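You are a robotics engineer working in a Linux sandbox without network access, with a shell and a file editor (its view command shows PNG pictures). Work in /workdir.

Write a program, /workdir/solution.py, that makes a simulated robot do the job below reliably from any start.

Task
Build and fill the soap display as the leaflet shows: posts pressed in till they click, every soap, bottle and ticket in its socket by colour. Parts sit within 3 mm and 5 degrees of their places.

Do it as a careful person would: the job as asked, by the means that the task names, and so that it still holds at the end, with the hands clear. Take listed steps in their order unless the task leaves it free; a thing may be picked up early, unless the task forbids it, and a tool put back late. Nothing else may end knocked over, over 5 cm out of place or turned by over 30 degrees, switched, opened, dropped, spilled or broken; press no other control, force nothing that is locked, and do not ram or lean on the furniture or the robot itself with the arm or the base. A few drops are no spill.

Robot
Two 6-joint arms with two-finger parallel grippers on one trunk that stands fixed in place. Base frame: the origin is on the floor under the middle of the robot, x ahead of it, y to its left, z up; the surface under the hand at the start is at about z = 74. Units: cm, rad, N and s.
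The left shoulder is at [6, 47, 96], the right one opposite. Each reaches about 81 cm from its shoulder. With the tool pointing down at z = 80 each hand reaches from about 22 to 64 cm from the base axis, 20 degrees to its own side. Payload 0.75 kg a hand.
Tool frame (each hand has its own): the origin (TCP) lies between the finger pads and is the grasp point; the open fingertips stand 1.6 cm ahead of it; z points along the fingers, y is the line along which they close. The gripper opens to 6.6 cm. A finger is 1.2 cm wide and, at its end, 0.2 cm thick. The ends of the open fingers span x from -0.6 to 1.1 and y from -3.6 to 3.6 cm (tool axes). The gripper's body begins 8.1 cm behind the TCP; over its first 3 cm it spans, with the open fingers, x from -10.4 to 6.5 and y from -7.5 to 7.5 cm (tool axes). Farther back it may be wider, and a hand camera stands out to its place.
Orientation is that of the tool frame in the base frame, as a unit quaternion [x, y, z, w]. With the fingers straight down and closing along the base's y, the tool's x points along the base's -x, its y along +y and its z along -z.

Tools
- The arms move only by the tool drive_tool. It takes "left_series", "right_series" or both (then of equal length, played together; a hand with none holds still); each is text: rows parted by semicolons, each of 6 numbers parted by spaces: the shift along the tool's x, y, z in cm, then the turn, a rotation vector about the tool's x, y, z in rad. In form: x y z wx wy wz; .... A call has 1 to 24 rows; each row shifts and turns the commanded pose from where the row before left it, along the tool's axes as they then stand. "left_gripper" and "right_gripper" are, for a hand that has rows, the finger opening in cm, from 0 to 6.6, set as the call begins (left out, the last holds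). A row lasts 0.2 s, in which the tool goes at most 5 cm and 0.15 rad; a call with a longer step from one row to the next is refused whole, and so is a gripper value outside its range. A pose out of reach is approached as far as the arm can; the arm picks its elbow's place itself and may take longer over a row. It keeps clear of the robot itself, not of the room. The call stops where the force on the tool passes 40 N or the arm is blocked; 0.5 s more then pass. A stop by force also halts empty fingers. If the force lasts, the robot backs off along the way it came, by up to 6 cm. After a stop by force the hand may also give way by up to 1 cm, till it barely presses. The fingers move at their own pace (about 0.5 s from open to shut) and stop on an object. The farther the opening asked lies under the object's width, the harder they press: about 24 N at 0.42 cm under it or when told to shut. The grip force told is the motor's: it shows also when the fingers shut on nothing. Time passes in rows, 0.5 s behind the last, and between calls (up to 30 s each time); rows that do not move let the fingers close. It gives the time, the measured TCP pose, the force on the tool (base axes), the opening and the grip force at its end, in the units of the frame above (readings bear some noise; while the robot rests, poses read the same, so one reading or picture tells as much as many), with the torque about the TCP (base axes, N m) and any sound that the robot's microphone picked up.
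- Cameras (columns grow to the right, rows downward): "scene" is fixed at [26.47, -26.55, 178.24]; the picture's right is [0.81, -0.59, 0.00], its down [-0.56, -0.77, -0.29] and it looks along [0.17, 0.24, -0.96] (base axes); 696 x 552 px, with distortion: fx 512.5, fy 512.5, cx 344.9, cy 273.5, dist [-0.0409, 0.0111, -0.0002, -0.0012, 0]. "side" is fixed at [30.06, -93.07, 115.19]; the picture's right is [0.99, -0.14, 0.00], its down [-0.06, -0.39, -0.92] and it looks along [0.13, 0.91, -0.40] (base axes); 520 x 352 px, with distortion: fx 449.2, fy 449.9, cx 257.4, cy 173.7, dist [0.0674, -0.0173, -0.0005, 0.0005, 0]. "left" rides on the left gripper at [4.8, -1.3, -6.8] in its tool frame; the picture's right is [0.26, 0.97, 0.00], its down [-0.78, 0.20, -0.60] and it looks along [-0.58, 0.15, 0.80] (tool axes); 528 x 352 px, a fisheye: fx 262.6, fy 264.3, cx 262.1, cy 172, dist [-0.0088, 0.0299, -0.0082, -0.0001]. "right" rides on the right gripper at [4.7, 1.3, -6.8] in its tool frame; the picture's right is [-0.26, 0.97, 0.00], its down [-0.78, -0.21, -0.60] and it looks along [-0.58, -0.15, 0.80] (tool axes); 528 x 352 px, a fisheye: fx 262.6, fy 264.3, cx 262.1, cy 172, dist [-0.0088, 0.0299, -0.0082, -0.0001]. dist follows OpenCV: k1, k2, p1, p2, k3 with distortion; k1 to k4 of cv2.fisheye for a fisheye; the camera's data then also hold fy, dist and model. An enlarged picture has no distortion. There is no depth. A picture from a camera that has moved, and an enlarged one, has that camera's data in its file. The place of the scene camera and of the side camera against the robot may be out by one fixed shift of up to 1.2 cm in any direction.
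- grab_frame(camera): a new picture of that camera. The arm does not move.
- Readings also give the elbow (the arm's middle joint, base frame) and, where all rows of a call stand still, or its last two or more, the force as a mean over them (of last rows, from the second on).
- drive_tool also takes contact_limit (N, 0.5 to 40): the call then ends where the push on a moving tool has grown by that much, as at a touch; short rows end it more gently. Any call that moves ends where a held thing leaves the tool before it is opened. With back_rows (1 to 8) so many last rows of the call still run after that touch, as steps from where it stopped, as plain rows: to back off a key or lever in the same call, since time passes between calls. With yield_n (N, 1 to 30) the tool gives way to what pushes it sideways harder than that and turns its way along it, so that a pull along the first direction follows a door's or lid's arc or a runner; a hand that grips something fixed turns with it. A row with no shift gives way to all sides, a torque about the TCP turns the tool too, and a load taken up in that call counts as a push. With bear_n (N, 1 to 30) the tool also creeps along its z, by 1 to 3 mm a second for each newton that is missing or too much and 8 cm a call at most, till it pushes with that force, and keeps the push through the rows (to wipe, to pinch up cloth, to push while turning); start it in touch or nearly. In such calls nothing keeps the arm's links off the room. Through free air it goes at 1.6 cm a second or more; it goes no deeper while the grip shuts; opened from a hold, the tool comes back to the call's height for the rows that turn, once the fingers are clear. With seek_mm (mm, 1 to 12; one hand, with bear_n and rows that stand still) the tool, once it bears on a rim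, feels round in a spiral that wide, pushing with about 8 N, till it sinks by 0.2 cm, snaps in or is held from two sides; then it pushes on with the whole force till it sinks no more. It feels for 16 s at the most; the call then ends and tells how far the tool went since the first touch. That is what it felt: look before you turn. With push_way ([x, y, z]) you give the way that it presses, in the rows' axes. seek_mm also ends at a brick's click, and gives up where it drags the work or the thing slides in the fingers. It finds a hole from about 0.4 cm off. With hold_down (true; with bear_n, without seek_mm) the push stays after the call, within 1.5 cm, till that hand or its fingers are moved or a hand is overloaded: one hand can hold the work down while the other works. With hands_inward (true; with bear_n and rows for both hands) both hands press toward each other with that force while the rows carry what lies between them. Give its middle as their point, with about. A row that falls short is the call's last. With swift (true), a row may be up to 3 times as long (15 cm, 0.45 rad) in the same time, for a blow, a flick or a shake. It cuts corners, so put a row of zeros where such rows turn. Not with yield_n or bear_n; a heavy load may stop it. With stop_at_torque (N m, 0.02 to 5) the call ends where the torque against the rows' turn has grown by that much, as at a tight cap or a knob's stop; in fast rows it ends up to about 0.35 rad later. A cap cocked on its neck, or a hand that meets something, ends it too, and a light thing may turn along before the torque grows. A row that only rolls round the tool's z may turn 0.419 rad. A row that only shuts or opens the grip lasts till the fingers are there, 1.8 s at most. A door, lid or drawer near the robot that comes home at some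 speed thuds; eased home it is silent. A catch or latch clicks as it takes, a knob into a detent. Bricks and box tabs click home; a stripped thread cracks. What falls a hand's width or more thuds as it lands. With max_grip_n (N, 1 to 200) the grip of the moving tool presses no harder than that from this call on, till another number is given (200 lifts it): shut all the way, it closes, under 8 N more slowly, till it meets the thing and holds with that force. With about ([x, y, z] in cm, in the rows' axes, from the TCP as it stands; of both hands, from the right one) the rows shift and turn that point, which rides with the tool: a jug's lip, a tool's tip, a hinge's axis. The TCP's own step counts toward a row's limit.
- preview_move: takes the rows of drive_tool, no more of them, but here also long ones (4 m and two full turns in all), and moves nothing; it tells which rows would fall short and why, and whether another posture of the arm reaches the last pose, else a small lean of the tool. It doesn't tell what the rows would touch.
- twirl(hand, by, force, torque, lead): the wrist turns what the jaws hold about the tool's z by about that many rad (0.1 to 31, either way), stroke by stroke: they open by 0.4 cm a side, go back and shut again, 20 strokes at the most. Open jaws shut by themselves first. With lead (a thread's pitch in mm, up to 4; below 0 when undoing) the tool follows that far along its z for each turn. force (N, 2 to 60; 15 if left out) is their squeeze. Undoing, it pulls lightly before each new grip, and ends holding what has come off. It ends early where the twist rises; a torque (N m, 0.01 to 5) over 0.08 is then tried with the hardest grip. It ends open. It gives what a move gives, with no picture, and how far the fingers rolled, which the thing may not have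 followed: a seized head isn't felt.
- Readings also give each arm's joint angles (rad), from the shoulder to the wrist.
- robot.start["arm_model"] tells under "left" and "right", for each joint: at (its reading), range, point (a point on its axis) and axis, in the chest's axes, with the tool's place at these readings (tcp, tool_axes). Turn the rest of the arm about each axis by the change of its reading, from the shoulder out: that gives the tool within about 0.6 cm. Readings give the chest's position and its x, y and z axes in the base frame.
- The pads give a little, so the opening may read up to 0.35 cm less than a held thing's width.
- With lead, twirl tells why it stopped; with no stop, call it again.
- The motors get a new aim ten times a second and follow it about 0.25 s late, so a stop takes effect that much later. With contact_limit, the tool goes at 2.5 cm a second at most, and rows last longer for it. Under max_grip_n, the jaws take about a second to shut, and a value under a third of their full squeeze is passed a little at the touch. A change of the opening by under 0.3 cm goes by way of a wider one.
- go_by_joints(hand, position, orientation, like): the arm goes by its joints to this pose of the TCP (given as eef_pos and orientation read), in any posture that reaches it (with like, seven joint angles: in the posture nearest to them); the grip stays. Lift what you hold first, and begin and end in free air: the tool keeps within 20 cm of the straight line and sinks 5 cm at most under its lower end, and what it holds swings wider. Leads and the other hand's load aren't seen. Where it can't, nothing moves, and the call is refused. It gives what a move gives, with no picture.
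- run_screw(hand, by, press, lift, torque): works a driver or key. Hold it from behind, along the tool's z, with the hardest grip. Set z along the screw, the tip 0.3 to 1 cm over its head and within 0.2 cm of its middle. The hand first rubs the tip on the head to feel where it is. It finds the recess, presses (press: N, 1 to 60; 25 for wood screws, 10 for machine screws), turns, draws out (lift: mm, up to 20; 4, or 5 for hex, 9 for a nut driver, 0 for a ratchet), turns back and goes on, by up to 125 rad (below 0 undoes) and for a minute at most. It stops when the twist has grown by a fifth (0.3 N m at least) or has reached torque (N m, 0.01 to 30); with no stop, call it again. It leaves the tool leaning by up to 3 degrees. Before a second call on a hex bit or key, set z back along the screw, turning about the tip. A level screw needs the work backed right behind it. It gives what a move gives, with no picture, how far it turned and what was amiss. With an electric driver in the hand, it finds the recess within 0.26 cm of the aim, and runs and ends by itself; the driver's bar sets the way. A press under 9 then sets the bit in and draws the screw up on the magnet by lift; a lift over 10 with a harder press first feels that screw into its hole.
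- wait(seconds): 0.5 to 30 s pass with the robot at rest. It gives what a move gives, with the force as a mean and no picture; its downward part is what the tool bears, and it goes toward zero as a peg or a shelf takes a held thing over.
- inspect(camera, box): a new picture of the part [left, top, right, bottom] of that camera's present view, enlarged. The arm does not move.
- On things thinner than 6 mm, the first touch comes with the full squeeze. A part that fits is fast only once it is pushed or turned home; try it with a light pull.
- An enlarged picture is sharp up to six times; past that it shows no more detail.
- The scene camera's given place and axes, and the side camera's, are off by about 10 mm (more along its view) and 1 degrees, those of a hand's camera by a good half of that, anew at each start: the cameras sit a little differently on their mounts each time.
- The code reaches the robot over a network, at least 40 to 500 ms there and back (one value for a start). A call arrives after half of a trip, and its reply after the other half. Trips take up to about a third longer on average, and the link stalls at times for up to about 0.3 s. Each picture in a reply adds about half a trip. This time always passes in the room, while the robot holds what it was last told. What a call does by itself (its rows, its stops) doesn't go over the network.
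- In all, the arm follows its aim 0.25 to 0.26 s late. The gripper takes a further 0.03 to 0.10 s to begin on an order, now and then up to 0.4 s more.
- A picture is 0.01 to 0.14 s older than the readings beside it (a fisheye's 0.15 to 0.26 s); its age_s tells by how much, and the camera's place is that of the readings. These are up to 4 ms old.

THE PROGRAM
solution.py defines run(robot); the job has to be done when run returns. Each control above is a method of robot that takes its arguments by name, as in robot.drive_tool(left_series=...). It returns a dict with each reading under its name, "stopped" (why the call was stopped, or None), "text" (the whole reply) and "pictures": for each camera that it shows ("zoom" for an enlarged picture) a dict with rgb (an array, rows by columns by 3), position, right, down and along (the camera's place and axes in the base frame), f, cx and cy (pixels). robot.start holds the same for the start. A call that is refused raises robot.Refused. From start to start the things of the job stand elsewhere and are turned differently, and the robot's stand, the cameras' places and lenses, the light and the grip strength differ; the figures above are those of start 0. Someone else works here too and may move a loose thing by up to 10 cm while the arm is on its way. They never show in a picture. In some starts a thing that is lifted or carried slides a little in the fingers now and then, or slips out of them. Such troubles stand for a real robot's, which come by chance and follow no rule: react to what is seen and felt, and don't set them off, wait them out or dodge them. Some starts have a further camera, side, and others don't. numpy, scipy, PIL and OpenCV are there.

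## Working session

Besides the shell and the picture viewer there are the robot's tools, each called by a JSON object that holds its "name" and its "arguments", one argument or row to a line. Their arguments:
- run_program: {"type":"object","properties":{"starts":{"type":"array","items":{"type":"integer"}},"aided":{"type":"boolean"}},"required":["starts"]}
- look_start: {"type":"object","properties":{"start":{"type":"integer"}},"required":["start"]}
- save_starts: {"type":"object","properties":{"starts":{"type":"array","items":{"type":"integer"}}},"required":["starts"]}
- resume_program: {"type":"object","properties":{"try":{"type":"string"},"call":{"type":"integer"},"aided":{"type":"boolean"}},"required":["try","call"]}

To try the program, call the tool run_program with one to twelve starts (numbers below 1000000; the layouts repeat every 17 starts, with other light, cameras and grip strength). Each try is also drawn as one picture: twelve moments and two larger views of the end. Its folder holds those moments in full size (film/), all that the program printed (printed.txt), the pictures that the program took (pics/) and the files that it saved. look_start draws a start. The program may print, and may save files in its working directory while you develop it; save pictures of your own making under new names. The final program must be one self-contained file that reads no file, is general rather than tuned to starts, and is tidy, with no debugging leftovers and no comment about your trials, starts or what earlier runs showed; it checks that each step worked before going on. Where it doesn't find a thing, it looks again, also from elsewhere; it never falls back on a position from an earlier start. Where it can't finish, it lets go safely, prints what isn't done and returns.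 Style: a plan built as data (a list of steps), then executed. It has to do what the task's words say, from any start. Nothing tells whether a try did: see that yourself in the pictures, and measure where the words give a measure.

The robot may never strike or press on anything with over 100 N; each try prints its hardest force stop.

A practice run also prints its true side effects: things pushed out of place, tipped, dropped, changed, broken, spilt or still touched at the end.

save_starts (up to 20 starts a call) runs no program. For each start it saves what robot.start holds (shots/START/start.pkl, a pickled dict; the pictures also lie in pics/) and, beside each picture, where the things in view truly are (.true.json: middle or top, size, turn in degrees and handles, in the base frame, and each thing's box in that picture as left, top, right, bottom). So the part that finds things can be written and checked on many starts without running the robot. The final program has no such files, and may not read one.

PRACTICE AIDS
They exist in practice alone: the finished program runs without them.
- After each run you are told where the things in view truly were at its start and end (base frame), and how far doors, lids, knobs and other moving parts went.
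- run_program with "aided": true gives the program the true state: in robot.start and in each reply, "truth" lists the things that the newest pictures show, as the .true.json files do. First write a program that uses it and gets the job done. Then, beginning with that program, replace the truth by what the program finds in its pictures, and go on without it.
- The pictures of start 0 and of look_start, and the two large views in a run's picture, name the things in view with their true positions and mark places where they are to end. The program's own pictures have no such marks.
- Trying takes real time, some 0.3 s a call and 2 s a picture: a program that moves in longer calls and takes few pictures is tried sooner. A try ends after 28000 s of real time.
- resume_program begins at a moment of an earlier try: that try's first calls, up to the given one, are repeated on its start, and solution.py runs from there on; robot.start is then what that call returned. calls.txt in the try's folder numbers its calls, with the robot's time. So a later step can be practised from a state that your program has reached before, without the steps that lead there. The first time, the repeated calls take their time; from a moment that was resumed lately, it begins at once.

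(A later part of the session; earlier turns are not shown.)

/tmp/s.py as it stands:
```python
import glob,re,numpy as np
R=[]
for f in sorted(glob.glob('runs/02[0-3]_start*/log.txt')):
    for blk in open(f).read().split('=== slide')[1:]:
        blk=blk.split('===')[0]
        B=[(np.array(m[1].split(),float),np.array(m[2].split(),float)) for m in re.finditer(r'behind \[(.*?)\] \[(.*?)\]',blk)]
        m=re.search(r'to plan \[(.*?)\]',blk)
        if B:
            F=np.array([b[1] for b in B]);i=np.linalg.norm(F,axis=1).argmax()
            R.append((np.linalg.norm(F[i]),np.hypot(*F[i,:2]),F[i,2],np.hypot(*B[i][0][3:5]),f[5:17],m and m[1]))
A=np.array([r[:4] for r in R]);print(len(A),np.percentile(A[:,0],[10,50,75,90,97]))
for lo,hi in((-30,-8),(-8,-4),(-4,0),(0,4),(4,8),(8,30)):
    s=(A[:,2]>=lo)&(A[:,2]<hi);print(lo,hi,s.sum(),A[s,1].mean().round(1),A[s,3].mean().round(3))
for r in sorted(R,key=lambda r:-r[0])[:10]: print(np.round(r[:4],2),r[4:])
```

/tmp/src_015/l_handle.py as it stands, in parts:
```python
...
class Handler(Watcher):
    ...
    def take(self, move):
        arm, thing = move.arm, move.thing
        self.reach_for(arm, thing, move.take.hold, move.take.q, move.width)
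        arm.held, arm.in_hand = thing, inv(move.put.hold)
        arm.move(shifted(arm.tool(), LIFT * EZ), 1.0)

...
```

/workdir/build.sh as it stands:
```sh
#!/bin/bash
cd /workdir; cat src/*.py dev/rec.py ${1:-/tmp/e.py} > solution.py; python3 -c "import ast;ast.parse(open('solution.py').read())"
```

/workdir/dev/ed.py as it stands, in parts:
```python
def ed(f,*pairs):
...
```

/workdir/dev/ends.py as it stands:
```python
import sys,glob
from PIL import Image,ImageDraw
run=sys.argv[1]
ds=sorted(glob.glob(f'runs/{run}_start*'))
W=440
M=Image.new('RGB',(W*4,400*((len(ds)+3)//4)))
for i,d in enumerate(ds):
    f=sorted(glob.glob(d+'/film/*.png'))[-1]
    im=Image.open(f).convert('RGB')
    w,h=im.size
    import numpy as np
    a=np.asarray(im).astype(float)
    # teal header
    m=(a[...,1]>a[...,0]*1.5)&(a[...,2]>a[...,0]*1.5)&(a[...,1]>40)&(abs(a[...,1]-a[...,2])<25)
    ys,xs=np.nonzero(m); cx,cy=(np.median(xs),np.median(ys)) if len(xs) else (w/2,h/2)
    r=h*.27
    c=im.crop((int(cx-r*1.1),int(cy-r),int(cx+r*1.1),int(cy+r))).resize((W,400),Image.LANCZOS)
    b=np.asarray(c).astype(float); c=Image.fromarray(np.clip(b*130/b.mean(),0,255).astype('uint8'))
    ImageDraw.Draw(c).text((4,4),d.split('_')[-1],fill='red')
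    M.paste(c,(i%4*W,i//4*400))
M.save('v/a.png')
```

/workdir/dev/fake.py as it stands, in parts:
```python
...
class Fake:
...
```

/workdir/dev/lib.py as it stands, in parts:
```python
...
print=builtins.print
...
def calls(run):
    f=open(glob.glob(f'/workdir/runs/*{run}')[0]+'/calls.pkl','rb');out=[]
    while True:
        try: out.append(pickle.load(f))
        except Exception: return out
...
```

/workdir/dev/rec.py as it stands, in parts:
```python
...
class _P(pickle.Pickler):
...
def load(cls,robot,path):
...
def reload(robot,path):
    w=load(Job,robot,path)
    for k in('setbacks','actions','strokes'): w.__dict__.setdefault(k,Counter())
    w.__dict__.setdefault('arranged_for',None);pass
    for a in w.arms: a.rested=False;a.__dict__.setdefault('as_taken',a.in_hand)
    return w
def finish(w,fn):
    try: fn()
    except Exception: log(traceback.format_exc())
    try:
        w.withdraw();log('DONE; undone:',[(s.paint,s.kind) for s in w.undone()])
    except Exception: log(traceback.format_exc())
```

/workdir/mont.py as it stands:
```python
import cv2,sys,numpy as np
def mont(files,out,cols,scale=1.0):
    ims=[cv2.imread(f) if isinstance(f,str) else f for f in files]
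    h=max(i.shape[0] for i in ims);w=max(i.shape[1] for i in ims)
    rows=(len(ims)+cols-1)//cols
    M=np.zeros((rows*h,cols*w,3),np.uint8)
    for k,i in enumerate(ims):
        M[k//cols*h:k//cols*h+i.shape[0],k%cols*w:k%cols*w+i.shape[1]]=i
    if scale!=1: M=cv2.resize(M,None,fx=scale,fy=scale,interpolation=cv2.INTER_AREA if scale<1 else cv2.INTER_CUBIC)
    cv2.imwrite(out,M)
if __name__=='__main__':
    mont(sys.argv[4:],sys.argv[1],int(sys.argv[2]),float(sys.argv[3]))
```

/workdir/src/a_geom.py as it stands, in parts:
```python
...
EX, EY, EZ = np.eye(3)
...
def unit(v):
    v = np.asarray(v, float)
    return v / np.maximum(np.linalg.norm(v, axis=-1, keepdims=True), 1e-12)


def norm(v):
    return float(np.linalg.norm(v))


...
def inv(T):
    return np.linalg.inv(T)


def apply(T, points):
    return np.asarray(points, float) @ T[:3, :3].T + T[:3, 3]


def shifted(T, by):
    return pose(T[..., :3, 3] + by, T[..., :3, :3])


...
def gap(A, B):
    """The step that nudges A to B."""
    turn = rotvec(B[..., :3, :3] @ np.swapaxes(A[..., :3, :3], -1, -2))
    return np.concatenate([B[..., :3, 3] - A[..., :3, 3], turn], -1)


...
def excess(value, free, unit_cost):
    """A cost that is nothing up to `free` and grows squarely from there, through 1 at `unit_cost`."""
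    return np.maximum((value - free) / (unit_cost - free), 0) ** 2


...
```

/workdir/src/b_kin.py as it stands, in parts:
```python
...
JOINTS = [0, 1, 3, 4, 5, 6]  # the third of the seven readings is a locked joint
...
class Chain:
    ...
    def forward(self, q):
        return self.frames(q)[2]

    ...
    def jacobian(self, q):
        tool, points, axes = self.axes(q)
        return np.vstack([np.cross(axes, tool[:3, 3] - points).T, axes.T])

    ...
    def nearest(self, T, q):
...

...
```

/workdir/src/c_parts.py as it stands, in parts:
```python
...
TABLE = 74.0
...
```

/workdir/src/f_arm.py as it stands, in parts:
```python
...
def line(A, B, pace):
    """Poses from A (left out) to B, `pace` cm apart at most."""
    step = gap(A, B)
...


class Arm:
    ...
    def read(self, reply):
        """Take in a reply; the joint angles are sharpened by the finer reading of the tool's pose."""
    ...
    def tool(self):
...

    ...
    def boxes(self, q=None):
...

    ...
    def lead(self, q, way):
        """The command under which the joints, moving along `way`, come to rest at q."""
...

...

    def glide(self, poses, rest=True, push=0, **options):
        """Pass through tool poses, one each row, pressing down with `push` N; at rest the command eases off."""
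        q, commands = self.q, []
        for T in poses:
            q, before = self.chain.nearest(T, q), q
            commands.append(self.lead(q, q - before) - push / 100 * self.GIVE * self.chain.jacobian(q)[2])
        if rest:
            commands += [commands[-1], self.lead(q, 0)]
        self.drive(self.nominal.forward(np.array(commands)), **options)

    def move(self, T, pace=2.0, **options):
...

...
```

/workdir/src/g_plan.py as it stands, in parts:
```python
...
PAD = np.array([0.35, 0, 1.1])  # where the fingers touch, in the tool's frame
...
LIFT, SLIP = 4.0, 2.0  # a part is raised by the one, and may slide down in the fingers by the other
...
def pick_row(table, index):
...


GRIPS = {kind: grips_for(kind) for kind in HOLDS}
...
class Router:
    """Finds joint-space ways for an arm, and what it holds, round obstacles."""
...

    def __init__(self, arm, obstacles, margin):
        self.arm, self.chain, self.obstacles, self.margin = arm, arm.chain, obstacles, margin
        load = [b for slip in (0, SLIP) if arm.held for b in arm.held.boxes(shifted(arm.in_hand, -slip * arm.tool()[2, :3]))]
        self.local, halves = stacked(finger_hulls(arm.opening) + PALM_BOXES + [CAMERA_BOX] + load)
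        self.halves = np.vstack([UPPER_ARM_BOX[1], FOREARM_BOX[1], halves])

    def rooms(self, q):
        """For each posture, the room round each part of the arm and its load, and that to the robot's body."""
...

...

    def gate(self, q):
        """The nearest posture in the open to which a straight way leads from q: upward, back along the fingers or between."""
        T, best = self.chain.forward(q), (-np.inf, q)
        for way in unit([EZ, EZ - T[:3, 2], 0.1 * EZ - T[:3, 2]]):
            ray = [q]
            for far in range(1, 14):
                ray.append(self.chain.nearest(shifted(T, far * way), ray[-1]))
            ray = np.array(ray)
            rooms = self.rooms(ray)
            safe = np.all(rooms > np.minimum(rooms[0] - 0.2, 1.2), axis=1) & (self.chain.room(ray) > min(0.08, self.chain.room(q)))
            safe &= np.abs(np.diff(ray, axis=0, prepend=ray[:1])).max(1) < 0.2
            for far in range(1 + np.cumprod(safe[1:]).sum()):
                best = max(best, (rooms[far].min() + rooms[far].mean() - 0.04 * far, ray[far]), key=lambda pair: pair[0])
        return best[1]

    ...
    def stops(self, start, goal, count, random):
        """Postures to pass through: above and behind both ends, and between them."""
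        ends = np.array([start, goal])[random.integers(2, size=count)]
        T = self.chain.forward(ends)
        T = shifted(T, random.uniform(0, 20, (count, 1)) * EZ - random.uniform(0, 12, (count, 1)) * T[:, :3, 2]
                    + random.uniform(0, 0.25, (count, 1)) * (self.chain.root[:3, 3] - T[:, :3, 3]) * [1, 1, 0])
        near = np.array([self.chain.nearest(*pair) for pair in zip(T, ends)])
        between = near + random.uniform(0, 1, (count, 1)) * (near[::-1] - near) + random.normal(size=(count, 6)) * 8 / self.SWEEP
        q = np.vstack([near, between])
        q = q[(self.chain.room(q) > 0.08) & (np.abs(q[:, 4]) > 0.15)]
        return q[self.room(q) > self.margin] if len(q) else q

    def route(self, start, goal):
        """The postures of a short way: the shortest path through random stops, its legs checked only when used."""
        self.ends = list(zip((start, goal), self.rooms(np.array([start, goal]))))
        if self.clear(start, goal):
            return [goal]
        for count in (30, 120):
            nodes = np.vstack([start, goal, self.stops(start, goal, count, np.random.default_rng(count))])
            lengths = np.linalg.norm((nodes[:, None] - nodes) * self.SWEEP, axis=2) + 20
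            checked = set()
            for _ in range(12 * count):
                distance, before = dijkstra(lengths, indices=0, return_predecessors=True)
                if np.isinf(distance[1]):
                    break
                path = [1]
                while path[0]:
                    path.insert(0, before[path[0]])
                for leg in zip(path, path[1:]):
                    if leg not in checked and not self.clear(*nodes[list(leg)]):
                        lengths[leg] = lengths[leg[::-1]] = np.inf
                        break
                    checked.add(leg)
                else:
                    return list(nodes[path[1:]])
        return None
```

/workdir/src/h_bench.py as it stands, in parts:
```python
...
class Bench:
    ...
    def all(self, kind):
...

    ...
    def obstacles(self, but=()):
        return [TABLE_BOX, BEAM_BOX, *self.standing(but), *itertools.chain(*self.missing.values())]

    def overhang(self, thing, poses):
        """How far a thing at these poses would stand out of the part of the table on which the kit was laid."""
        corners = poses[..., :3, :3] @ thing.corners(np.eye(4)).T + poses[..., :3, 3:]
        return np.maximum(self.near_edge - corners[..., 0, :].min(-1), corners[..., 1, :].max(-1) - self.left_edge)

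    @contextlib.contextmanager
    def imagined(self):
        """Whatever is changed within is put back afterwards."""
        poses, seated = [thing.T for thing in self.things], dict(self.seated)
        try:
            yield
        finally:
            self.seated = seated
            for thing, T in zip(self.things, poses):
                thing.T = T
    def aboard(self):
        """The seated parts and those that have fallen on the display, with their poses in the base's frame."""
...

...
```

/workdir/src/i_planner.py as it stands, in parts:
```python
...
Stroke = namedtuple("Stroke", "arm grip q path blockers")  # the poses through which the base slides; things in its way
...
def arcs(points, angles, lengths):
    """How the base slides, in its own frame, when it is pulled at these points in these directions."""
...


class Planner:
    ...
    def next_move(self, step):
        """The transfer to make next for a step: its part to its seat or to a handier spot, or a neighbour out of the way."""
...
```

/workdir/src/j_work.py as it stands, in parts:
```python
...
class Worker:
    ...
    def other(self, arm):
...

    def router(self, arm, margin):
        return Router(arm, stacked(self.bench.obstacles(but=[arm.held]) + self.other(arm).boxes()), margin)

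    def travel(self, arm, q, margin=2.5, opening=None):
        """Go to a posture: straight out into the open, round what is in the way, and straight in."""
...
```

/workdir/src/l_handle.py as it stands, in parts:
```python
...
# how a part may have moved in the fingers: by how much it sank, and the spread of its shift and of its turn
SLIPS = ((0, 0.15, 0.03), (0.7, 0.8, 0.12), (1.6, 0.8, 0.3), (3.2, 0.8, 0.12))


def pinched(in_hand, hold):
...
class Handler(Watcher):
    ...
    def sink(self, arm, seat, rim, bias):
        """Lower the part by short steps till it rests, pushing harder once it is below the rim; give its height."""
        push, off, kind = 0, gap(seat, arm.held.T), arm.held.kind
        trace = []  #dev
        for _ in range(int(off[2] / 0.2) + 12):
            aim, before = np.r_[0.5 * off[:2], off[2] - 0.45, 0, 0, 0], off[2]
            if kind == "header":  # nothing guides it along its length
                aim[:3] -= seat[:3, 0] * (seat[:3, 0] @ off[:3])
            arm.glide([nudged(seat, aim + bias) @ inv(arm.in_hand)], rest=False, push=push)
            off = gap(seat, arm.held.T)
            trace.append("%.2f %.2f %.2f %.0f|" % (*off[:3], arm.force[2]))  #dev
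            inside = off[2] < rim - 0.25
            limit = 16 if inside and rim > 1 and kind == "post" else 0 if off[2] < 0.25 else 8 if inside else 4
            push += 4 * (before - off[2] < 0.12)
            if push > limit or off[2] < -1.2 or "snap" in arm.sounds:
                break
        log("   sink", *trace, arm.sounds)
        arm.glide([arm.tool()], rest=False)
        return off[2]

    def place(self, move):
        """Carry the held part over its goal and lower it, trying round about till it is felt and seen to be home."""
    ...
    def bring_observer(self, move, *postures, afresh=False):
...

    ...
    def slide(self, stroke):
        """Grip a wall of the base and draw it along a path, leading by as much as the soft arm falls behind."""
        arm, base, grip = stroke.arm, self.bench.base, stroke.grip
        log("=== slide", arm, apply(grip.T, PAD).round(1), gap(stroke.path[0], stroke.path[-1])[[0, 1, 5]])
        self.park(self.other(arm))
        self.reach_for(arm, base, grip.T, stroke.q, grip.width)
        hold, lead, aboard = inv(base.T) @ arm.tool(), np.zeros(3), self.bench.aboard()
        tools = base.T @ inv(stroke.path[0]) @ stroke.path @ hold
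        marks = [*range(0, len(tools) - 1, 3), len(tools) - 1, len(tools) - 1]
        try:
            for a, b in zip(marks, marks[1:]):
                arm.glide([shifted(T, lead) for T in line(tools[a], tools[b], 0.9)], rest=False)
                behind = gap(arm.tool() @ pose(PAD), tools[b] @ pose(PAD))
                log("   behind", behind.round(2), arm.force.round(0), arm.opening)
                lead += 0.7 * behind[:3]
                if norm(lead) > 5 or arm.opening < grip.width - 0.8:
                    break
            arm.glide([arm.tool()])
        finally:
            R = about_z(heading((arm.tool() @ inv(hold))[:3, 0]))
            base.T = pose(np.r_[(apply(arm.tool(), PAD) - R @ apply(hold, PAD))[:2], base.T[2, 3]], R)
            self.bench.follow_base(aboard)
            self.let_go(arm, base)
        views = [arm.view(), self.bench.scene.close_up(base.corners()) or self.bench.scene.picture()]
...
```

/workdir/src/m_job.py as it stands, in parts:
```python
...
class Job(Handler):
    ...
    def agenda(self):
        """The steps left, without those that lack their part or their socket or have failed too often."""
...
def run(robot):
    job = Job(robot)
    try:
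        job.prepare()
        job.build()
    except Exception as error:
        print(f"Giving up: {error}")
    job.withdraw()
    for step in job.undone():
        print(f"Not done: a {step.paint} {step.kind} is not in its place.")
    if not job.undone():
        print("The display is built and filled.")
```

View /workdir/v/a.png

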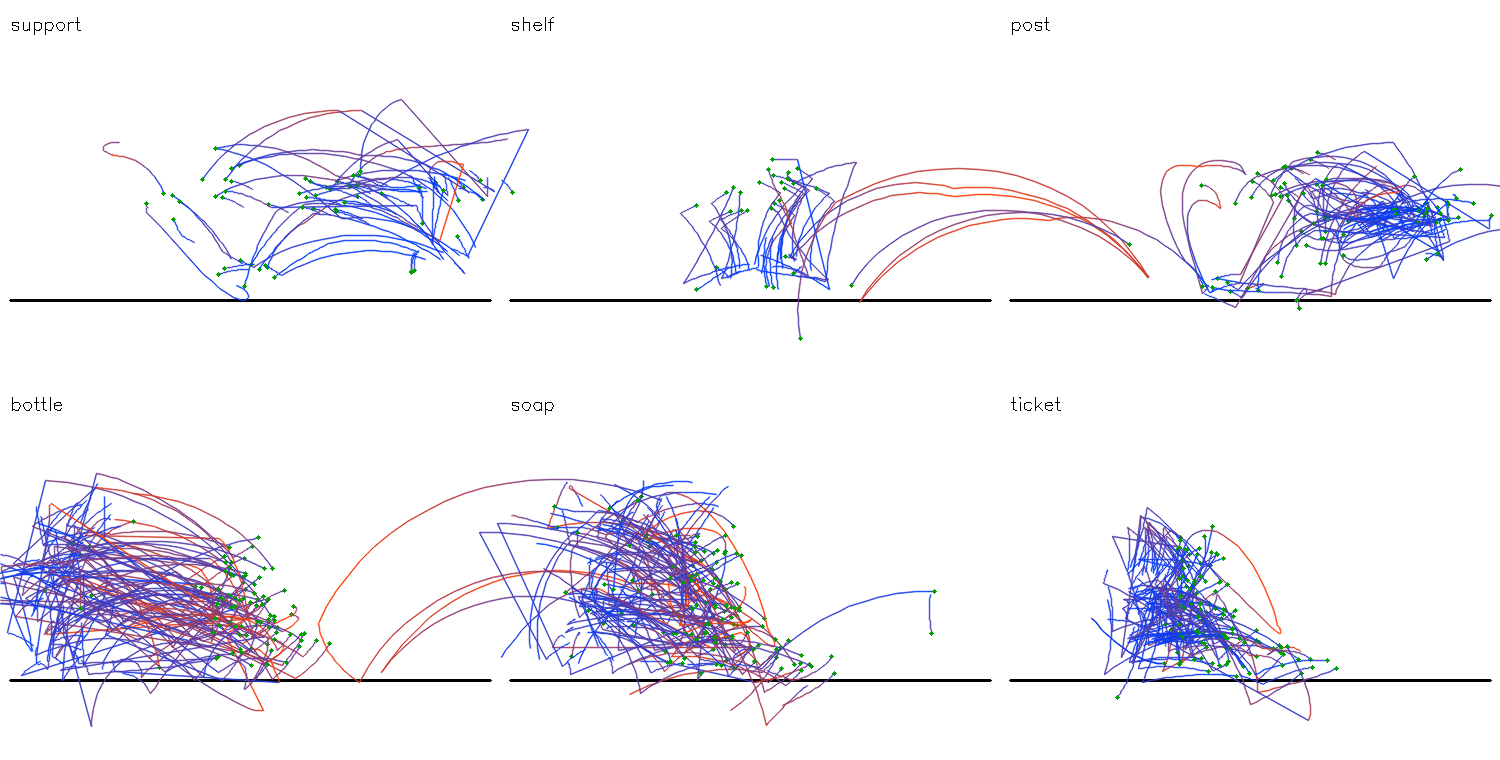

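```bash
cd /workdir && cp -r src src_024 && cat > dev/routes.py <<'E'
# kinematic replay of the loaded legs from saved states: python3 dev/routes.py out.pkl
import os;os.environ['OMP_NUM_THREADS']=os.environ['OPENBLAS_NUM_THREADS']='1'
exec(open('/workdir/dev/lib.py').read());exec(open('/workdir/dev/fake.py').read())
from multiprocessing import Pool
def log(*a):pass
class F2(Fake):
    def __init__(s,w):
        s.w=w;s.q={a.side:a.q.copy() for a in w.arms};s.aim={a.side:a.aim.copy() for a in w.arms};s.op={a.side:a.opening for a in w.arms};s.n=0;s.path=[]
        for o in w.arms: o.robot=s
    def set(s,a,q): Fake.set(s,a,q);s.path.append(s.q[a.side])
def prep(f):
    g='/tmp/legs/'+f.split('/')[-2]+f.split('/')[-1]
    w=load(Job,None,f);ag=w.agenda()
    if not ag: return
    m=w.planner.next_move(ag[0])
    if np.isinf(m.cost) or w.arranged_for is None: return
    F2(w)
    try:
        if m.step: w.bring_observer(m,m.take.q)
    except Trouble: return
    a=m.arm;a.q=m.take.q;a.aim=a.nominal.forward(a.q);a.opening=m.width;a.held=m.thing;a.in_hand=inv(m.put.hold);w.m=m
    for x in w.arms: x.robot=None
    w.bench.scene=None;w.planner=None
    with open(g,'wb') as o: _P(o).dump((0,w.__dict__))
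def one(f):
    w=load(Job,None,f);m=w.m;a=m.arm;r=F2(w);t0=time.time();depth=m.step.depth if m.step else 0
    try:
        a.move(shifted(a.tool(),LIFT*EZ),1.,rest=False)
        w.travel(a,a.chain.nearest(shifted(m.goal,(depth+2.4)*EZ)@inv(a.in_hand),m.put.q))
    except Trouble as e: print(f,e);return
    Q=np.vstack([np.linspace(p,q,2+int(norm((q-p)*Router.SWEEP)/2)) for p,q in zip(r.path,r.path[1:])])
    return f,r.n,str(m.thing),time.time()-t0,a.chain.forward(Q)[:,:3,3],np.r_[0,np.linalg.norm(np.diff(Q,axis=0)*Router.SWEEP,axis=1)],w.bench.all('stand')[0].T[0,3]-33,w.bench.near_edge
if __name__=='__main__':
    with Pool(2) as P:
        if not os.path.exists('/tmp/legs'):
            os.makedirs('/tmp/legs');P.map(prep,sorted(glob.glob('/workdir/runs/02[23]_start*/state_[0-9]*.pkl')))
        O=[o for o in P.map(one,sorted(glob.glob('/tmp/legs/*'))) if o]
    pickle.dump(O,open(sys.argv[1],'wb'))
    for k in('support','shelf','post','header','bottle','soap','ticket'):
        S=[o for o in O if o[2].endswith(k)]
        if not S: continue
        d=np.concatenate([o[4][:,0]-o[6] for o in S]);z=np.concatenate([o[4][:,2]-74 for o in S]);t=np.concatenate([o[5] for o in S])
        print(k,len(S),'len %.0f calls %.1f cpu %.1f max %.1f'%(t.sum()/len(S),np.mean([o[1] for o in S]),np.mean([o[3] for o in S]),max(o[3] for o in S)),'way within 0,4,8,12 of edge',[round(float(t[d<m].sum()/len(S)),1) for m in(0,4,8,12)],'height mean %.0f, >25: %.1f'%((z*t).sum()/t.sum(),t[z>25].sum()/len(S)))
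E
time python3 dev/routes.py /tmp/r0.pkl; cat dev/ed.py
```

```text
support 36 len 137 calls 5.2 cpu 0.1 max 0.2 way within 0,4,8,12 of edge [0.1, 3.6, 11.4, 31.1] height mean 19, >25: 33.3
shelf 26 len 80 calls 4.8 cpu 0.1 max 0.3 way within 0,4,8,12 of edge [0.1, 4.2, 17.4, 29.1] height mean 18, >25: 7.9
post 56 len 145 calls 4.8 cpu 0.8 max 5.3 way within 0,4,8,12 of edge [2.5, 10.3, 25.3, 43.0] height mean 22, >25: 48.1
header 23 len 105 calls 5.0 cpu 0.0 max 0.1 way within 0,4,8,12 of edge [0.0, 0.0, 0.0, 1.1] height mean 28, >25: 64.1
bottle 97 len 162 calls 5.6 cpu 0.1 max 0.4 way within 0,4,8,12 of edge [3.0, 11.8, 25.2, 47.2] height mean 22, >25: 45.7
soap 129 len 121 calls 4.7 cpu 0.1 max 0.4 way within 0,4,8,12 of edge [2.4, 10.2, 23.7, 40.8] height mean 22, >25: 32.4
ticket 120 len 89 calls 4.8 cpu 0.1 max 0.3 way within 0,4,8,12 of edge [1.0, 6.3, 18.2, 37.1] height mean 18, >25: 13.7
def ed(f,*pairs):
    import glob
    p=glob.glob(f'/workdir/src/{f}*')[0] if '/' not in f else f
    s=open(p).read()
    for a,b in zip(pairs[::2],pairs[1::2]):
        if isinstance(a,tuple):
            i=s.index(a[0]);j=s.index(a[1],i) if a[1] else len(s);s=s[:i]+b+s[j:]
        else:
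            assert s.count(a)==1,(s.count(a),a)
            s=s.replace(a,b)
    open(p,'w').write(s)
real	3m23.269s
user	6m11.143s
sys	0m13.852s
```

```bash
cd /workdir && cat > /tmp/e1.py <<'E'
exec(open('dev/ed.py').read())
ed('g_','''    def __init__(self, arm, obstacles, margin):
        self.arm, self.chain, self.obstacles, self.margin = arm, arm.chain, obstacles, margin
''','''    def __init__(self, arm, obstacles, margin, hazard=None):
        self.arm, self.chain, self.obstacles, self.margin, self.hazard = arm, arm.chain, obstacles, margin, hazard
''','''    def gate(self, q):
''','''    def toll(self, q):
        """By what share the hazard to the load makes a way through these postures dearer."""
        return self.hazard(self.arm.held, self.chain.forward(q) @ self.arm.in_hand) if self.arm.held else np.zeros(q.shape[:-1])

    def gate(self, q):
''','''            for far in range(1 + np.cumprod(safe[1:]).sum()):
                best = max(best, (rooms[far].min() + rooms[far].mean() - 0.04 * far, ray[far]), key=lambda pair: pair[0])
''','''            merits = rooms.min(1) + rooms.mean(1) - 0.04 * np.arange(len(ray)) - 0.1 * self.toll(ray)
            far = merits[:1 + np.cumprod(safe[1:]).sum()].argmax()
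            best = max(best, (merits[far], ray[far]), key=lambda pair: pair[0])
''','random.uniform(0, 0.25, (count, 1)) * (self','random.uniform(-0.15 * bool(self.arm.held), 0.25, (count, 1)) * (self',
'''        for count in (30, 120):
''','''        for count in (90 if self.arm.held else 30, 120):
''',
'''            checked = set()
''','''            lengths *= 1 + np.mean([self.toll(nodes + share * (nodes[:, None] - nodes)) for share in (0.1, 0.5, 0.9)], axis=0)
            checked = set()
''')
ed('h_','''    @contextlib.contextmanager
''','''    def hazard(self, thing, poses):
        """How badly a thing would fare if it fell from these poses; it is best carried low, and well over the table."""
        return excess(self.overhang(thing, poses), -11.0, -6.0) + excess(poses[..., 2, 3] - TABLE, 10.0, 28.0)

    @contextlib.contextmanager
''')
ed('j_','self.other(arm).boxes()), margin)','self.other(arm).boxes()), margin, self.bench.hazard)')
E
python3 /tmp/e1.py && time python3 dev/routes.py /tmp/r1.pkl
```

```text
support 36 len 133 calls 5.2 cpu 0.2 max 0.6 way within 0,4,8,12 of edge [0.1, 2.1, 6.7, 18.3] height mean 19, >25: 29.8
shelf 26 len 73 calls 4.9 cpu 0.1 max 0.5 way within 0,4,8,12 of edge [0.0, 1.0, 8.7, 20.9] height mean 17, >25: 3.9
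post 56 len 137 calls 5.2 cpu 0.7 max 3.9 way within 0,4,8,12 of edge [0.1, 2.8, 9.0, 20.3] height mean 22, >25: 48.4
header 23 len 107 calls 5.0 cpu 0.1 max 0.2 way within 0,4,8,12 of edge [0.0, 0.0, 0.0, 1.3] height mean 27, >25: 70.4
bottle 97 len 155 calls 6.0 cpu 0.3 max 1.1 way within 0,4,8,12 of edge [0.3, 2.4, 11.9, 29.8] height mean 21, >25: 33.9
soap 129 len 116 calls 4.9 cpu 0.2 max 1.2 way within 0,4,8,12 of edge [0.2, 2.3, 8.4, 24.4] height mean 21, >25: 24.7
ticket 120 len 87 calls 4.9 cpu 0.1 max 0.5 way within 0,4,8,12 of edge [0.0, 3.1, 10.5, 30.1] height mean 16, >25: 7.4
real	1m5.398s
user	1m59.402s
sys	0m1.260s
```

```bash
cd /workdir && cat > /tmp/e2.py <<'E'
exec(open('dev/ed.py').read())
ed('f_','''    def glide(self, poses, rest=True, push=0, **options):
        """Pass through tool poses, one each row, pressing down with `push` N; at rest the command eases off."""
''','''    def give(self, q):
        """How far each joint's command has to lead for each newton that the tool is to exert."""
        return self.GIVE[:, None] * self.chain.jacobian(q)[:3].T / 100

    def level_force(self, shift):
        """The level force under which the tool gives way by a level shift."""
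        return np.r_[np.linalg.solve((self.chain.jacobian(self.q) @ self.give(self.q))[:2, :2], shift[:2]), 0]

    def glide(self, poses, rest=True, force=(0, 0, 0), **options):
        """Pass through tool poses, one each row, exerting a force; at rest the command eases off."""
''','self.lead(q, q - before) - push / 100 * self.GIVE * self.chain.jacobian(q)[2])','self.lead(q, q - before) + self.give(q) @ force)')
ed('l_','push=push)','force=-push * EZ)',
'draw it along a path, leading by as much as the soft arm falls behind.','draw it along a path, with a level pull that grows while the soft arm falls behind.',
'hold, lead, aboard =','hold, pull, aboard =',
'arm.glide([shifted(T, lead) for T in line(tools[a], tools[b], 0.9)], rest=False)','arm.glide(line(tools[a], tools[b], 0.9), rest=False, force=pull)',
'''arm.force.round(0), arm.opening)
                lead += 0.7 * behind[:3]
                if norm(lead) > 5 or''','''arm.force.round(0), arm.opening, pull.round(0))
                pull += 0.7 * arm.level_force(behind)
                if norm(pull) > 27 or''')
ed('m_','Not done: a {step.paint} {step.kind} is not in its place.','Not done: the {step.paint} {step.kind} is not in its place.')
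E
python3 /tmp/e2.py; cat > /tmp/k.py <<'E'
exec(open('/workdir/dev/lib.py').read())
C=calls('022_start230');w=load(Job,None,'/workdir/runs/022_start230/state_342.pkl');a=w.arms[0]
q=np.array(C[351][2]['left_joint angles'])[JOINTS];H=inv(w.bench.base.T)@a.chain.forward(q)
G=GRIPS['base'];i=np.argmin([norm(gap(H,T)*[1,1,1,10,10,10]) for T in G.T]);print(i,gap(H,G.T[i]),q.tolist())
an=np.linspace(0,6.28,1000);L=np.arange(0,21,1.25)
P=w.bench.base.T@arcs(np.tile(apply(G.T[i],PAD),(1000,1)),an,L)
e=np.linalg.norm((gap(w.bench.base.T,P.reshape(-1,4,4))[:,[0,1,5]]-[2.478,-8.326,.417])*[1,1,10],axis=1).reshape(1000,-1);k,j=np.unravel_index(e.argmin(),e.shape);print(an[k],j,e.min())
open('/tmp/e.py','w').write(f'''
def run(robot):
    w=reload(robot,'/workdir/runs/022_start230/state_342.pkl');g=pick_row(GRIPS['base'],{i})
    def go():
        for an in ({an[k]},{an[k]}+math.pi):
            P=w.bench.base.T@arcs(apply(g.T,PAD)[None],np.array([an]),np.arange(0,21,1.25))[0,:{j+1}]
            w.slide(Stroke(w.arms[0],g,np.array({q.tolist()}),P,[]))
    finish(w,go)
''')
E
python3 /tmp/k.py && ./build.sh /tmp/e.py
```

```text
40 [ 0.091  0.157  0.054  0.001 -0.003 -0.007] [0.883, 0.536, 1.855, 0.082, 0.941, -2.557]
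1.9550350350350352 7 0.01071309525173767
```

{"name": "resume_program", "arguments": {
  "try": "022_start230",
  "call": 342
}}

```text
start 230: the program ran to its end; ended at 595 s after 40 calls; force stops 0; side effects: none; picture: runs/025_start230/film.png
truly, at the start (base frame, cm): display base middle [49.8, 3.4, 75.1], turned 98.0 degrees; shelf support middle [34.9, -37.8, 74.6], turned 76.0 degrees; shelf support middle [50.4, -34.8, 74.6], turned 117.0 degrees; bottle shelf middle [31.8, -0.5, 74.9], turned 77.0 degrees; header board middle [58.0, -28.0, 77.9], turned -90.0 degrees; pink soap box middle [56.5, 28.2, 77.3], turned 82.0 degrees; pink price ticket middle [36.7, 22.5, 76.1], turned -90.0 degrees; yellow soap box middle [29.7, 43.5, 77.3], turned -19.0 degrees; yellow price ticket middle [48.1, 22.5, 76.1], turned -90.0 degrees; green soap box middle [41.2, 31.9, 77.3], turned -130.0 degrees; green price ticket middle [40.5, 22.5, 76.1], turned -90.0 degrees; blue soap box middle [30.4, 29.2, 77.3], turned 166.0 degrees; blue price ticket middle [32.9, 22.5, 76.1], turned -90.0 degrees; purple soap box middle [49.8, 30.2, 77.3], turned -51.0 degrees; purple price ticket middle [44.3, 22.5, 76.1], turned -90.0 degrees; orange hand wash bottle middle [44.6, 39.7, 78.6], turned -80.0 degrees
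truly, at the end (base frame, cm): display base middle [36.2, 6.8, 75.1], turned 162.0 degrees; shelf support middle [23.7, 8.0, 78.9], turned -17.0 degrees; shelf support middle [47.1, 0.6, 79.0], turned 162.0 degrees; bottle shelf middle [35.4, 4.3, 82.6], turned 163.0 degrees; header board middle [58.0, -28.0, 77.9], turned -90.0 degrees; pink soap box middle [56.5, 28.2, 77.3], turned 82.0 degrees; pink price ticket middle [36.7, 22.5, 76.1], turned -90.0 degrees; yellow soap box middle [29.7, 43.5, 77.3], turned -19.0 degrees; yellow price ticket middle [48.1, 22.5, 76.1], turned -90.0 degrees; green soap box middle [41.2, 31.9, 77.3], turned -130.0 degrees; green price ticket middle [40.5, 22.5, 76.1], turned -90.0 degrees; blue soap box middle [30.4, 29.2, 77.3], turned 166.0 degrees; blue price ticket middle [32.9, 22.5, 76.1], turned -90.0 degrees; purple soap box middle [49.8, 30.2, 77.3], turned -51.0 degrees; purple price ticket middle [44.3, 22.5, 76.1], turned -90.0 degrees; orange hand wash bottle middle [44.6, 39.7, 78.6], turned -80.0 degrees
```

```bash
cd /workdir; cat $(ls -d runs/* | tail -1)/log.txt | cut -c1-200
```

```text
[342 0] === slide left arm [11.2 -6.2 -0.3] [ 2.487 -8.323  0.416]
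[348 545]   sight wood base 0.984 [0.19  0.049 0.005]
[350 550]   shut [-0.14 -0.05 -0.12] 3.9 3.92
[351 552]    behind [ 0.03 -2.06  0.2  -0.05 -0.02  0.01] [-11.  26.  16.] 4.03 [0. 0. 0.]
[352 554]    behind [ 1.36  0.63  0.24  0.01 -0.01  0.01] [-9. 12. -2.] 3.92 [  2. -15.   0.]
[353 556]    behind [0.84 0.32 0.21 0.01 0.   0.02] [-11.  13.  -1.] 3.92 [  8. -12.   0.]
[354 557]    behind [0.77 0.38 0.22 0.01 0.   0.02] [-10.   6.  -1.] 3.9 [ 12. -11.   0.]
[360 563]   slid: to plan [-1.081 -0.62  -0.025] to felt [-0.444 -0.109 -0.009] 0.935
[360 563] === slide left arm [11.2 -6.2 -0.3] [-2.281  8.382 -0.416]
[366 570]   sight wood base 0.984 [0.046 0.151 0.006]
[369 576]   shut [-0.05 -0.01 -0.2 ] 3.9 3.92
[370 578]    behind [-0.44  0.38 -0.01  0.02  0.01  0.  ] [  8. -13.  -7.] 3.92 [0. 0. 0.]
[371 580]    behind [-0.    0.67 -0.03  0.01  0.   -0.01] [  7. -14.   0.] 3.9 [-3.  3.  0.]
[372 581]    behind [ 0.19  0.3  -0.05  0.    0.   -0.  ] [  6. -14.  -0.] 3.9 [-3.  8.  0.]
[373 582]    behind [ 0.18  0.27 -0.06  0.    0.   -0.  ] [  5. -11.   2.] 3.9 [-2. 10.  0.]
[379 588]   slid: to plan [-0.226 -0.28  -0.001] to felt [-0.061 -0.167 -0.01 ] 0.964
[382 595] DONE; undone: [('white', 'post'), ('white', 'post'), ('teal', 'header'), ('orange', 'bottle'), ('white', 'bottle'), ('white', 'bottle'), ('orange', 'bottle'), ('pink', 'soap'), ('yellow', 's
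```

```bash
cd /workdir && cat > /tmp/e3.py <<'E'
exec(open('dev/ed.py').read())
ed('l_','''        hold, pull, aboard = inv(base.T) @ arm.tool(), np.zeros(3), self.bench.aboard()
        tools = base.T @ inv(stroke.path[0]) @ stroke.path @ hold
''','''        hold, aboard = inv(base.T) @ arm.tool(), self.bench.aboard()
        tools = base.T @ inv(stroke.path[0]) @ stroke.path @ hold
        pull = FIRST_PULL * unit(apply(tools[1], PAD) - apply(tools[0], PAD))
''','norm(pull) > 27','norm(pull) > MOST_PULL',
'''(3.2, 0.8, 0.12))
''','''(3.2, 0.8, 0.12))
FIRST_PULL, MOST_PULL = 9.0, 27.0  # N, on the base
''')
E
python3 /tmp/e3.py; ./build.sh /tmp/e.py
```

```text
(no output)
```

{"name": "resume_program", "arguments": {
  "try": "022_start230",
  "call": 342
}}

```text
start 230: the program ran to its end; ended at 562 s after 15 calls; force stops 1, the hardest at 40 N; side effects: none; picture: runs/026_start230/film.png
truly, at the start (base frame, cm): display base middle [49.8, 3.4, 75.1], turned 98.0 degrees; shelf support middle [34.9, -37.8, 74.6], turned 76.0 degrees; shelf support middle [50.4, -34.8, 74.6], turned 117.0 degrees; bottle shelf middle [31.8, -0.5, 74.9], turned 77.0 degrees; header board middle [58.0, -28.0, 77.9], turned -90.0 degrees; pink soap box middle [56.5, 28.2, 77.3], turned 82.0 degrees; pink price ticket middle [36.7, 22.5, 76.1], turned -90.0 degrees; yellow soap box middle [29.7, 43.5, 77.3], turned -19.0 degrees; yellow price ticket middle [48.1, 22.5, 76.1], turned -90.0 degrees; green soap box middle [41.2, 31.9, 77.3], turned -130.0 degrees; green price ticket middle [40.5, 22.5, 76.1], turned -90.0 degrees; blue soap box middle [30.4, 29.2, 77.3], turned 166.0 degrees; blue price ticket middle [32.9, 22.5, 76.1], turned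 -90.0 degrees; purple soap box middle [49.8, 30.2, 77.3], turned -51.0 degrees; purple price ticket middle [44.3, 22.5, 76.1], turned -90.0 degrees; orange hand wash bottle middle [44.6, 39.7, 78.6], turned -80.0 degrees
truly, at the end (base frame, cm): display base middle [37.0, 3.3, 75.1], turned 174.0 degrees; shelf support middle [24.5, 2.0, 78.9], turned -6.0 degrees; shelf support middle [48.9, -0.5, 78.9], turned 174.0 degrees; bottle shelf middle [36.7, 0.7, 82.6], turned 174.0 degrees; header board middle [58.0, -28.0, 77.9], turned -90.0 degrees; pink soap box middle [56.5, 28.2, 77.3], turned 82.0 degrees; pink price ticket middle [36.7, 22.5, 76.1], turned -90.0 degrees; yellow soap box middle [29.7, 43.5, 77.3], turned -19.0 degrees; yellow price ticket middle [48.1, 22.5, 76.1], turned -90.0 degrees; green soap box middle [41.2, 31.9, 77.3], turned -130.0 degrees; green price ticket middle [40.5, 22.5, 76.1], turned -90.0 degrees; blue soap box middle [30.4, 29.2, 77.3], turned 166.0 degrees; blue price ticket middle [32.9, 22.5, 76.1], turned -90.0 degrees; purple soap box middle [49.8, 30.2, 77.3], turned -51.0 degrees; purple price ticket middle [44.3, 22.5, 76.1], turned -90.0 degrees; orange hand wash bottle middle [44.6, 39.7, 78.6], turned -80.0 degrees
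```

```bash
cd /workdir; cat $(ls -d runs/* | tail -1)/log.txt | cut -c1-160; python3 -c "print([(s,s%17) for s in range(278,330)])"
```

```text
[342 0] === slide left arm [11.2 -6.2 -0.3] [ 2.487 -8.323  0.416]
[348 545]   sight wood base 0.969 [0.193 0.046 0.004]
[350 549]   shut [-0.04 -0.07 -0.15] 3.9 3.92
[351 551]    behind [ 0.92 -0.49  0.19 -0.02 -0.02  0.01] [-9. 12.  2.] 3.93 [-2. -9. -0.]
[352 553]   !! drive_tool stopped in row 3 (left hand): the force on the tool passed its limit at 40 N (the readings are from after the stop); the commanded pos
[354 556] Traceback (most recent call last):
  File "solution.py", line 2494, in finish
    try: fn()
         ~~^^
  File "solution.py", line 2505, in go
    w.slide(Stroke(w.arms[0],g,np.array([0.883, 0.536, 1.855, 0.082, 0.941, -2.557]),P,[]))
    ~~~~~~~^^^^^^^^^^^^^^^^^^^^^^^^^^^^^^^^^^^^^^^^^^^^^^^^^^^^^^^^^^^^^^^^^^^^^^^^^^^^^^^^
  File "solution.py", line 2256, in slide
    arm.glide(line(tools[a], tools[b], 0.9), rest=False, force=pull)
    ~~~~~~~~~^^^^^^^^^^^^^^^^^^^^^^^^^^^^^^^^^^^^^^^^^^^^^^^^^^^^^^^
  File "solution.py", line 954, in glide
    self.drive(self.nominal.forward(np.array(commands)), **options)
    ~~~~~~~~~~^^^^^^^^^^^^^^^^^^^^^^^^^^^^^^^^^^^^^^^^^^^^^^^^^^^^^
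  File "solution.py", line 936, in drive
    self.heard(self.robot.drive_tool(**{f"{self.side}_series": ";".join(rows[first:first + 24])}, **options))
    ~~~~~~~~~~^^^^^^^^^^^^^^^^^^^^^^^^^^^^^^^^^^^^^^^^^^^^^^^^^^^^^^^^^^^^^^^^^^^^^^^^^^^^^^^^^^^^^^^^^^^^^^^
  File "solution.py", line 859, in heard
    raise Trouble(f"the {self} was stopped ({reply['stopped']})")
<run_path>.Trouble: the left arm was stopped (stopped in row 3 (left hand): the force on the tool passed its limit at 40 N (the readings are from after the stop

[357 562] DONE; undone: [('white', 'post'), ('white', 'post'), ('teal', 'header'), ('orange', 'bottle'), ('white', 'bottle'), ('white', 'bottle'), ('orange', 'b
[(278, 6), (279, 7), (280, 8), (281, 9), (282, 10), (283, 11), (284, 12), (285, 13), (286, 14), (287, 15), (288, 16), (289, 0), (290, 1), (291, 2), (292, 3), (293, 4), (294, 5), (295, 6), (296, 7), (297, 8), (298, 9), (299, 10), (300, 11), (301, 12), (302, 13), (303, 14), (304, 15), (305, 16), (306, 0), (307, 1), (308, 2), (309, 3), (310, 4), (311, 5), (312, 6), (313, 7), (314, 8), (315, 9), (316, 10), (317, 11), (318, 12), (319, 13), (320, 14), (321, 15), (322, 16), (323, 0), (324, 1), (325, 2), (326, 3), (327, 4), (328, 5), (329, 6)]
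```

```bash
cd /workdir && cat > /tmp/k2.py <<'E'
exec(open('/workdir/dev/lib.py').read())
for run in('025_start230','026_start230'):
    for i,c in enumerate(calls(run)[7:14]):
        r=c[2]
        if 'left_torque' in r: print(run,i+349,c[0],r['left_eef_pos'],r['left_ft_force'],r['left_torque'],r['left_gripper_width'],r.get('heard'),r['left_joint angles'])
E
python3 /tmp/k2.py; ls runs/026_start230/film; python3 mont.py v/a.png 2 1.2 $(ls runs/026_start230/film/* | sed -n '7,10p')
```

```text
025_start230 349 drive_tool [28.74, 17.46, 77.37] [-1.1, 1.0, 1.2] [-0.02, -0.15, 0.03] 5.41 None [0.88, 0.534, 0.0, 1.852, 0.082, 0.944, -2.56]
025_start230 350 drive_tool [28.72, 17.41, 77.36] [3.4, -4.1, 1.7] [0.1, 0.13, -0.02] 3.9 None [0.88, 0.534, 0.0, 1.852, 0.086, 0.942, -2.562]
025_start230 351 drive_tool [27.96, 14.02, 77.18] [-10.7, 26.3, 16.2] [-0.09, -0.16, -0.47] 4.03 None [0.937, 0.607, 0.0, 1.723, 0.105, 1.026, -2.337]
025_start230 352 drive_tool [26.86, 5.92, 77.04] [-9.2, 12.3, -2.0] [0.52, 0.01, -0.16] 3.92 None [1.04, 0.721, 0.0, 1.489, 0.161, 1.056, -2.086]
025_start230 353 drive_tool [27.65, 4.42, 77.06] [-10.7, 13.4, -1.1] [0.46, 0.01, -0.28] 3.92 None [1.045, 0.757, 0.0, 1.414, 0.15, 1.077, -2.018]
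025_start230 354 drive_tool [27.72, 4.37, 77.05] [-9.5, 5.6, -1.4] [0.45, 0.38, -0.04] 3.9 None [1.045, 0.759, 0.0, 1.408, 0.148, 1.079, -2.016]
025_start230 355 drive_tool [27.72, 4.42, 77.06] [-0.6, -1.3, -2.7] [-0.16, -0.18, 0.08] 3.9 None [1.045, 0.756, 0.0, 1.415, 0.148, 1.072, -2.018]
026_start230 349 drive_tool [28.67, 17.52, 77.38] [-1.4, 1.5, 0.7] [-0.02, -0.11, 0.06] 5.41 None [0.88, 0.534, 0.0, 1.854, 0.082, 0.948, -2.559]
026_start230 350 drive_tool [28.63, 17.43, 77.39] [0.8, -1.8, 0.7] [0.06, 0.02, 0.16] 3.9 None [0.88, 0.534, 0.0, 1.852, 0.086, 0.946, -2.56]
026_start230 351 drive_tool [26.98, 12.48, 77.18] [-8.9, 12.2, 2.1] [0.52, 0.08, -0.29] 3.93 None [0.969, 0.611, 0.0, 1.71, 0.133, 1.011, -2.328]
026_start230 352 drive_tool [27.1, 10.92, 77.12] [7.4, -14.0, 0.5] [-0.83, -0.13, 0.12] 3.92 None [0.986, 0.637, 0.0, 1.658, 0.136, 1.023, -2.29]
026_start230 353 drive_tool [26.84, 12.03, 76.94] [3.3, -6.1, -3.6] [-0.12, -0.02, -0.07] 5.62 None [0.981, 0.63, 0.0, 1.684, 0.124, 1.03, -2.293]
026_start230 354 drive_tool [27.89, 11.85, 83.21] [-0.6, 0.4, -4.9] [-0.13, 0.02, -0.07] 5.62 None [0.962, 0.517, 0.0, 1.634, 0.113, 1.183, -2.279]
026_start230 355 drive_tool [27.92, 12.83, 86.65] [0.0, 0.0, -4.8] [-0.09, 0.01, -0.09] 5.62 None [0.951, 0.447, 0.0, 1.625, 0.105, 1.279, -2.274]
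00_536s.png
01_536s.png
02_536s.png
03_536s.png
04_536s.png
05_536s.png
06_562s.png
07_562s.png
08_562s.png
09_562s.png
10_562s.png
11_562s.png
```

View /workdir/v/a.png

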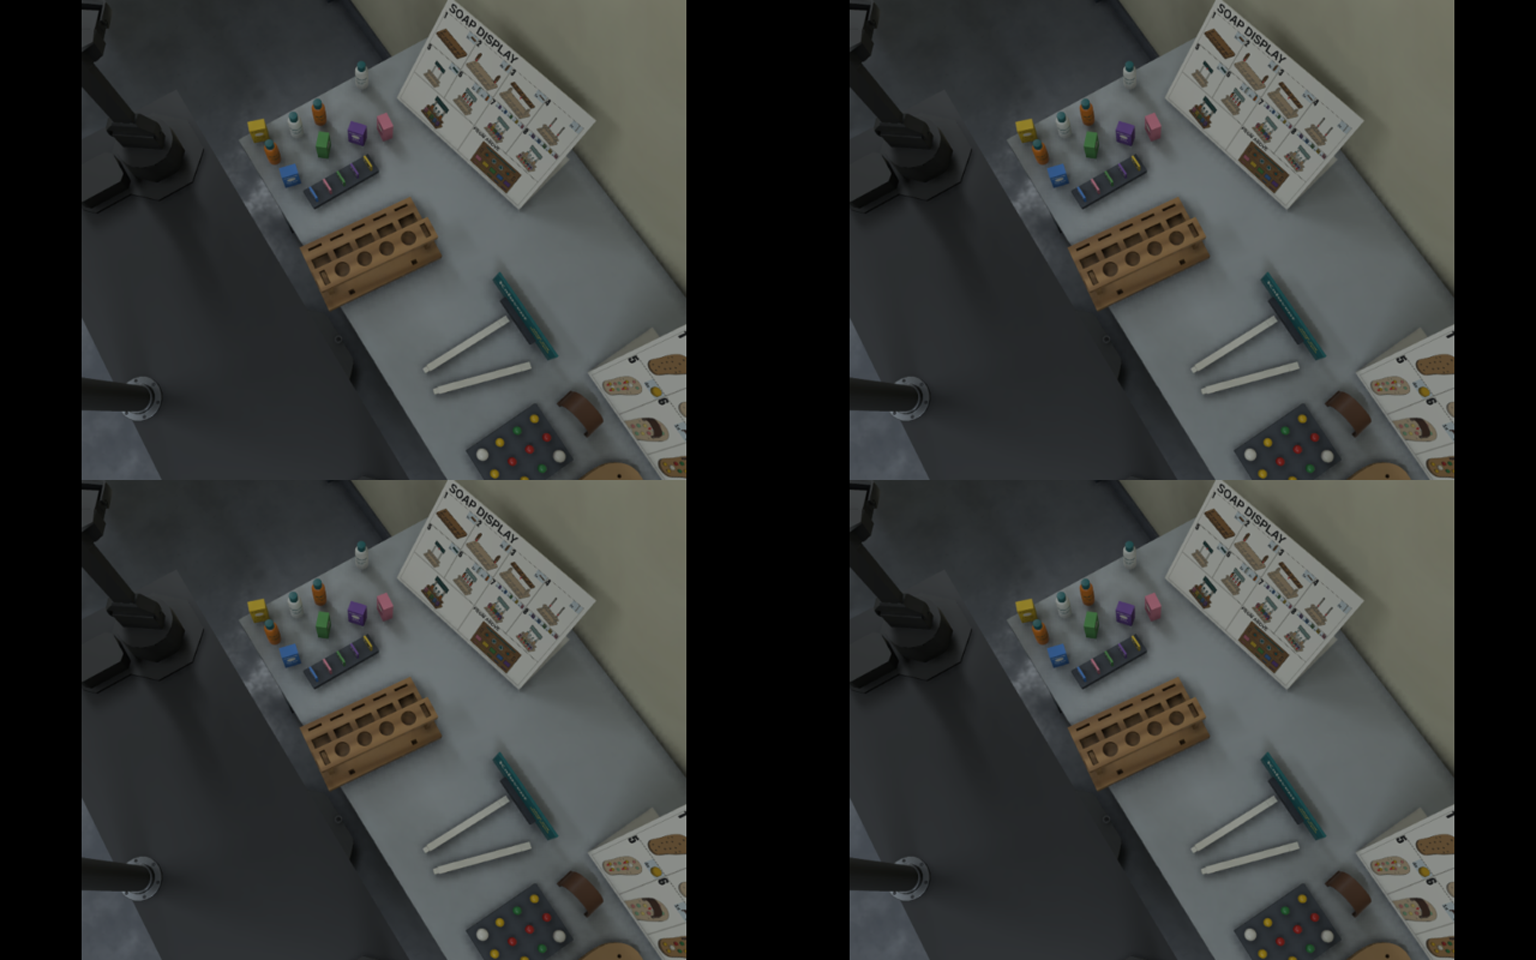

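```bash
cd /workdir && cat >> /tmp/s.py <<'E'
print()
for lo,hi in((-30,-8),(-8,-4),(-4,0),(0,4),(4,8),(8,30)):
    E=np.array([np.array(r[5].split(),float) for r in R if r[5] and lo<=r[2]<hi]);print(lo,hi,len(E),np.median(np.hypot(E[:,0],E[:,1])).round(2),np.percentile(np.hypot(E[:,0],E[:,1]),90).round(2),np.median(abs(E[:,2])).round(3))
E
python3 /tmp/s.py | tail -6; cat > /tmp/e4.py <<'E'
exec(open('dev/ed.py').read())
ed('l_','''        tools = base.T @ inv(stroke.path[0]) @ stroke.path @ hold
        pull = FIRST_PULL * unit(apply(tools[1], PAD) - apply(tools[0], PAD))
''','''        tools = base.T @ inv(stroke.path[0]) @ stroke.path @ hold
        pull = FIRST_PULL * unit(apply(tools[1], PAD) - apply(tools[0], PAD)) + RELIEF * EZ
''','FIRST_PULL, MOST_PULL = 9.0, 27.0  # N, on the base','FIRST_PULL, MOST_PULL, RELIEF = 6.0, 27.0, 5.0  # N on the base: along the table, and upward so that it does not jam')
E
python3 /tmp/e4.py; sed -i 's/for an in (\([0-9.]*\),\(.*\)):/for an in (\1,\2)*3:/' /tmp/e.py; cat /tmp/e.py; ./build.sh /tmp/e.py
```

```text
-30 -8 6 0.25 0.57 0.016
-8 -4 73 0.64 0.99 0.024
-4 0 24 0.44 1.41 0.019
0 4 27 0.61 1.57 0.029
4 8 39 0.93 1.65 0.021
8 30 21 1.18 3.03 0.02

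def run(robot):
    w=reload(robot,'/workdir/runs/022_start230/state_342.pkl');g=pick_row(GRIPS['base'],40)
    def go():
        for an in (1.9550350350350352,1.9550350350350352+math.pi)*3:
            P=w.bench.base.T@arcs(apply(g.T,PAD)[None],np.array([an]),np.arange(0,21,1.25))[0,:8]
            w.slide(Stroke(w.arms[0],g,np.array([0.883, 0.536, 1.855, 0.082, 0.941, -2.557]),P,[]))
    finish(w,go)
```

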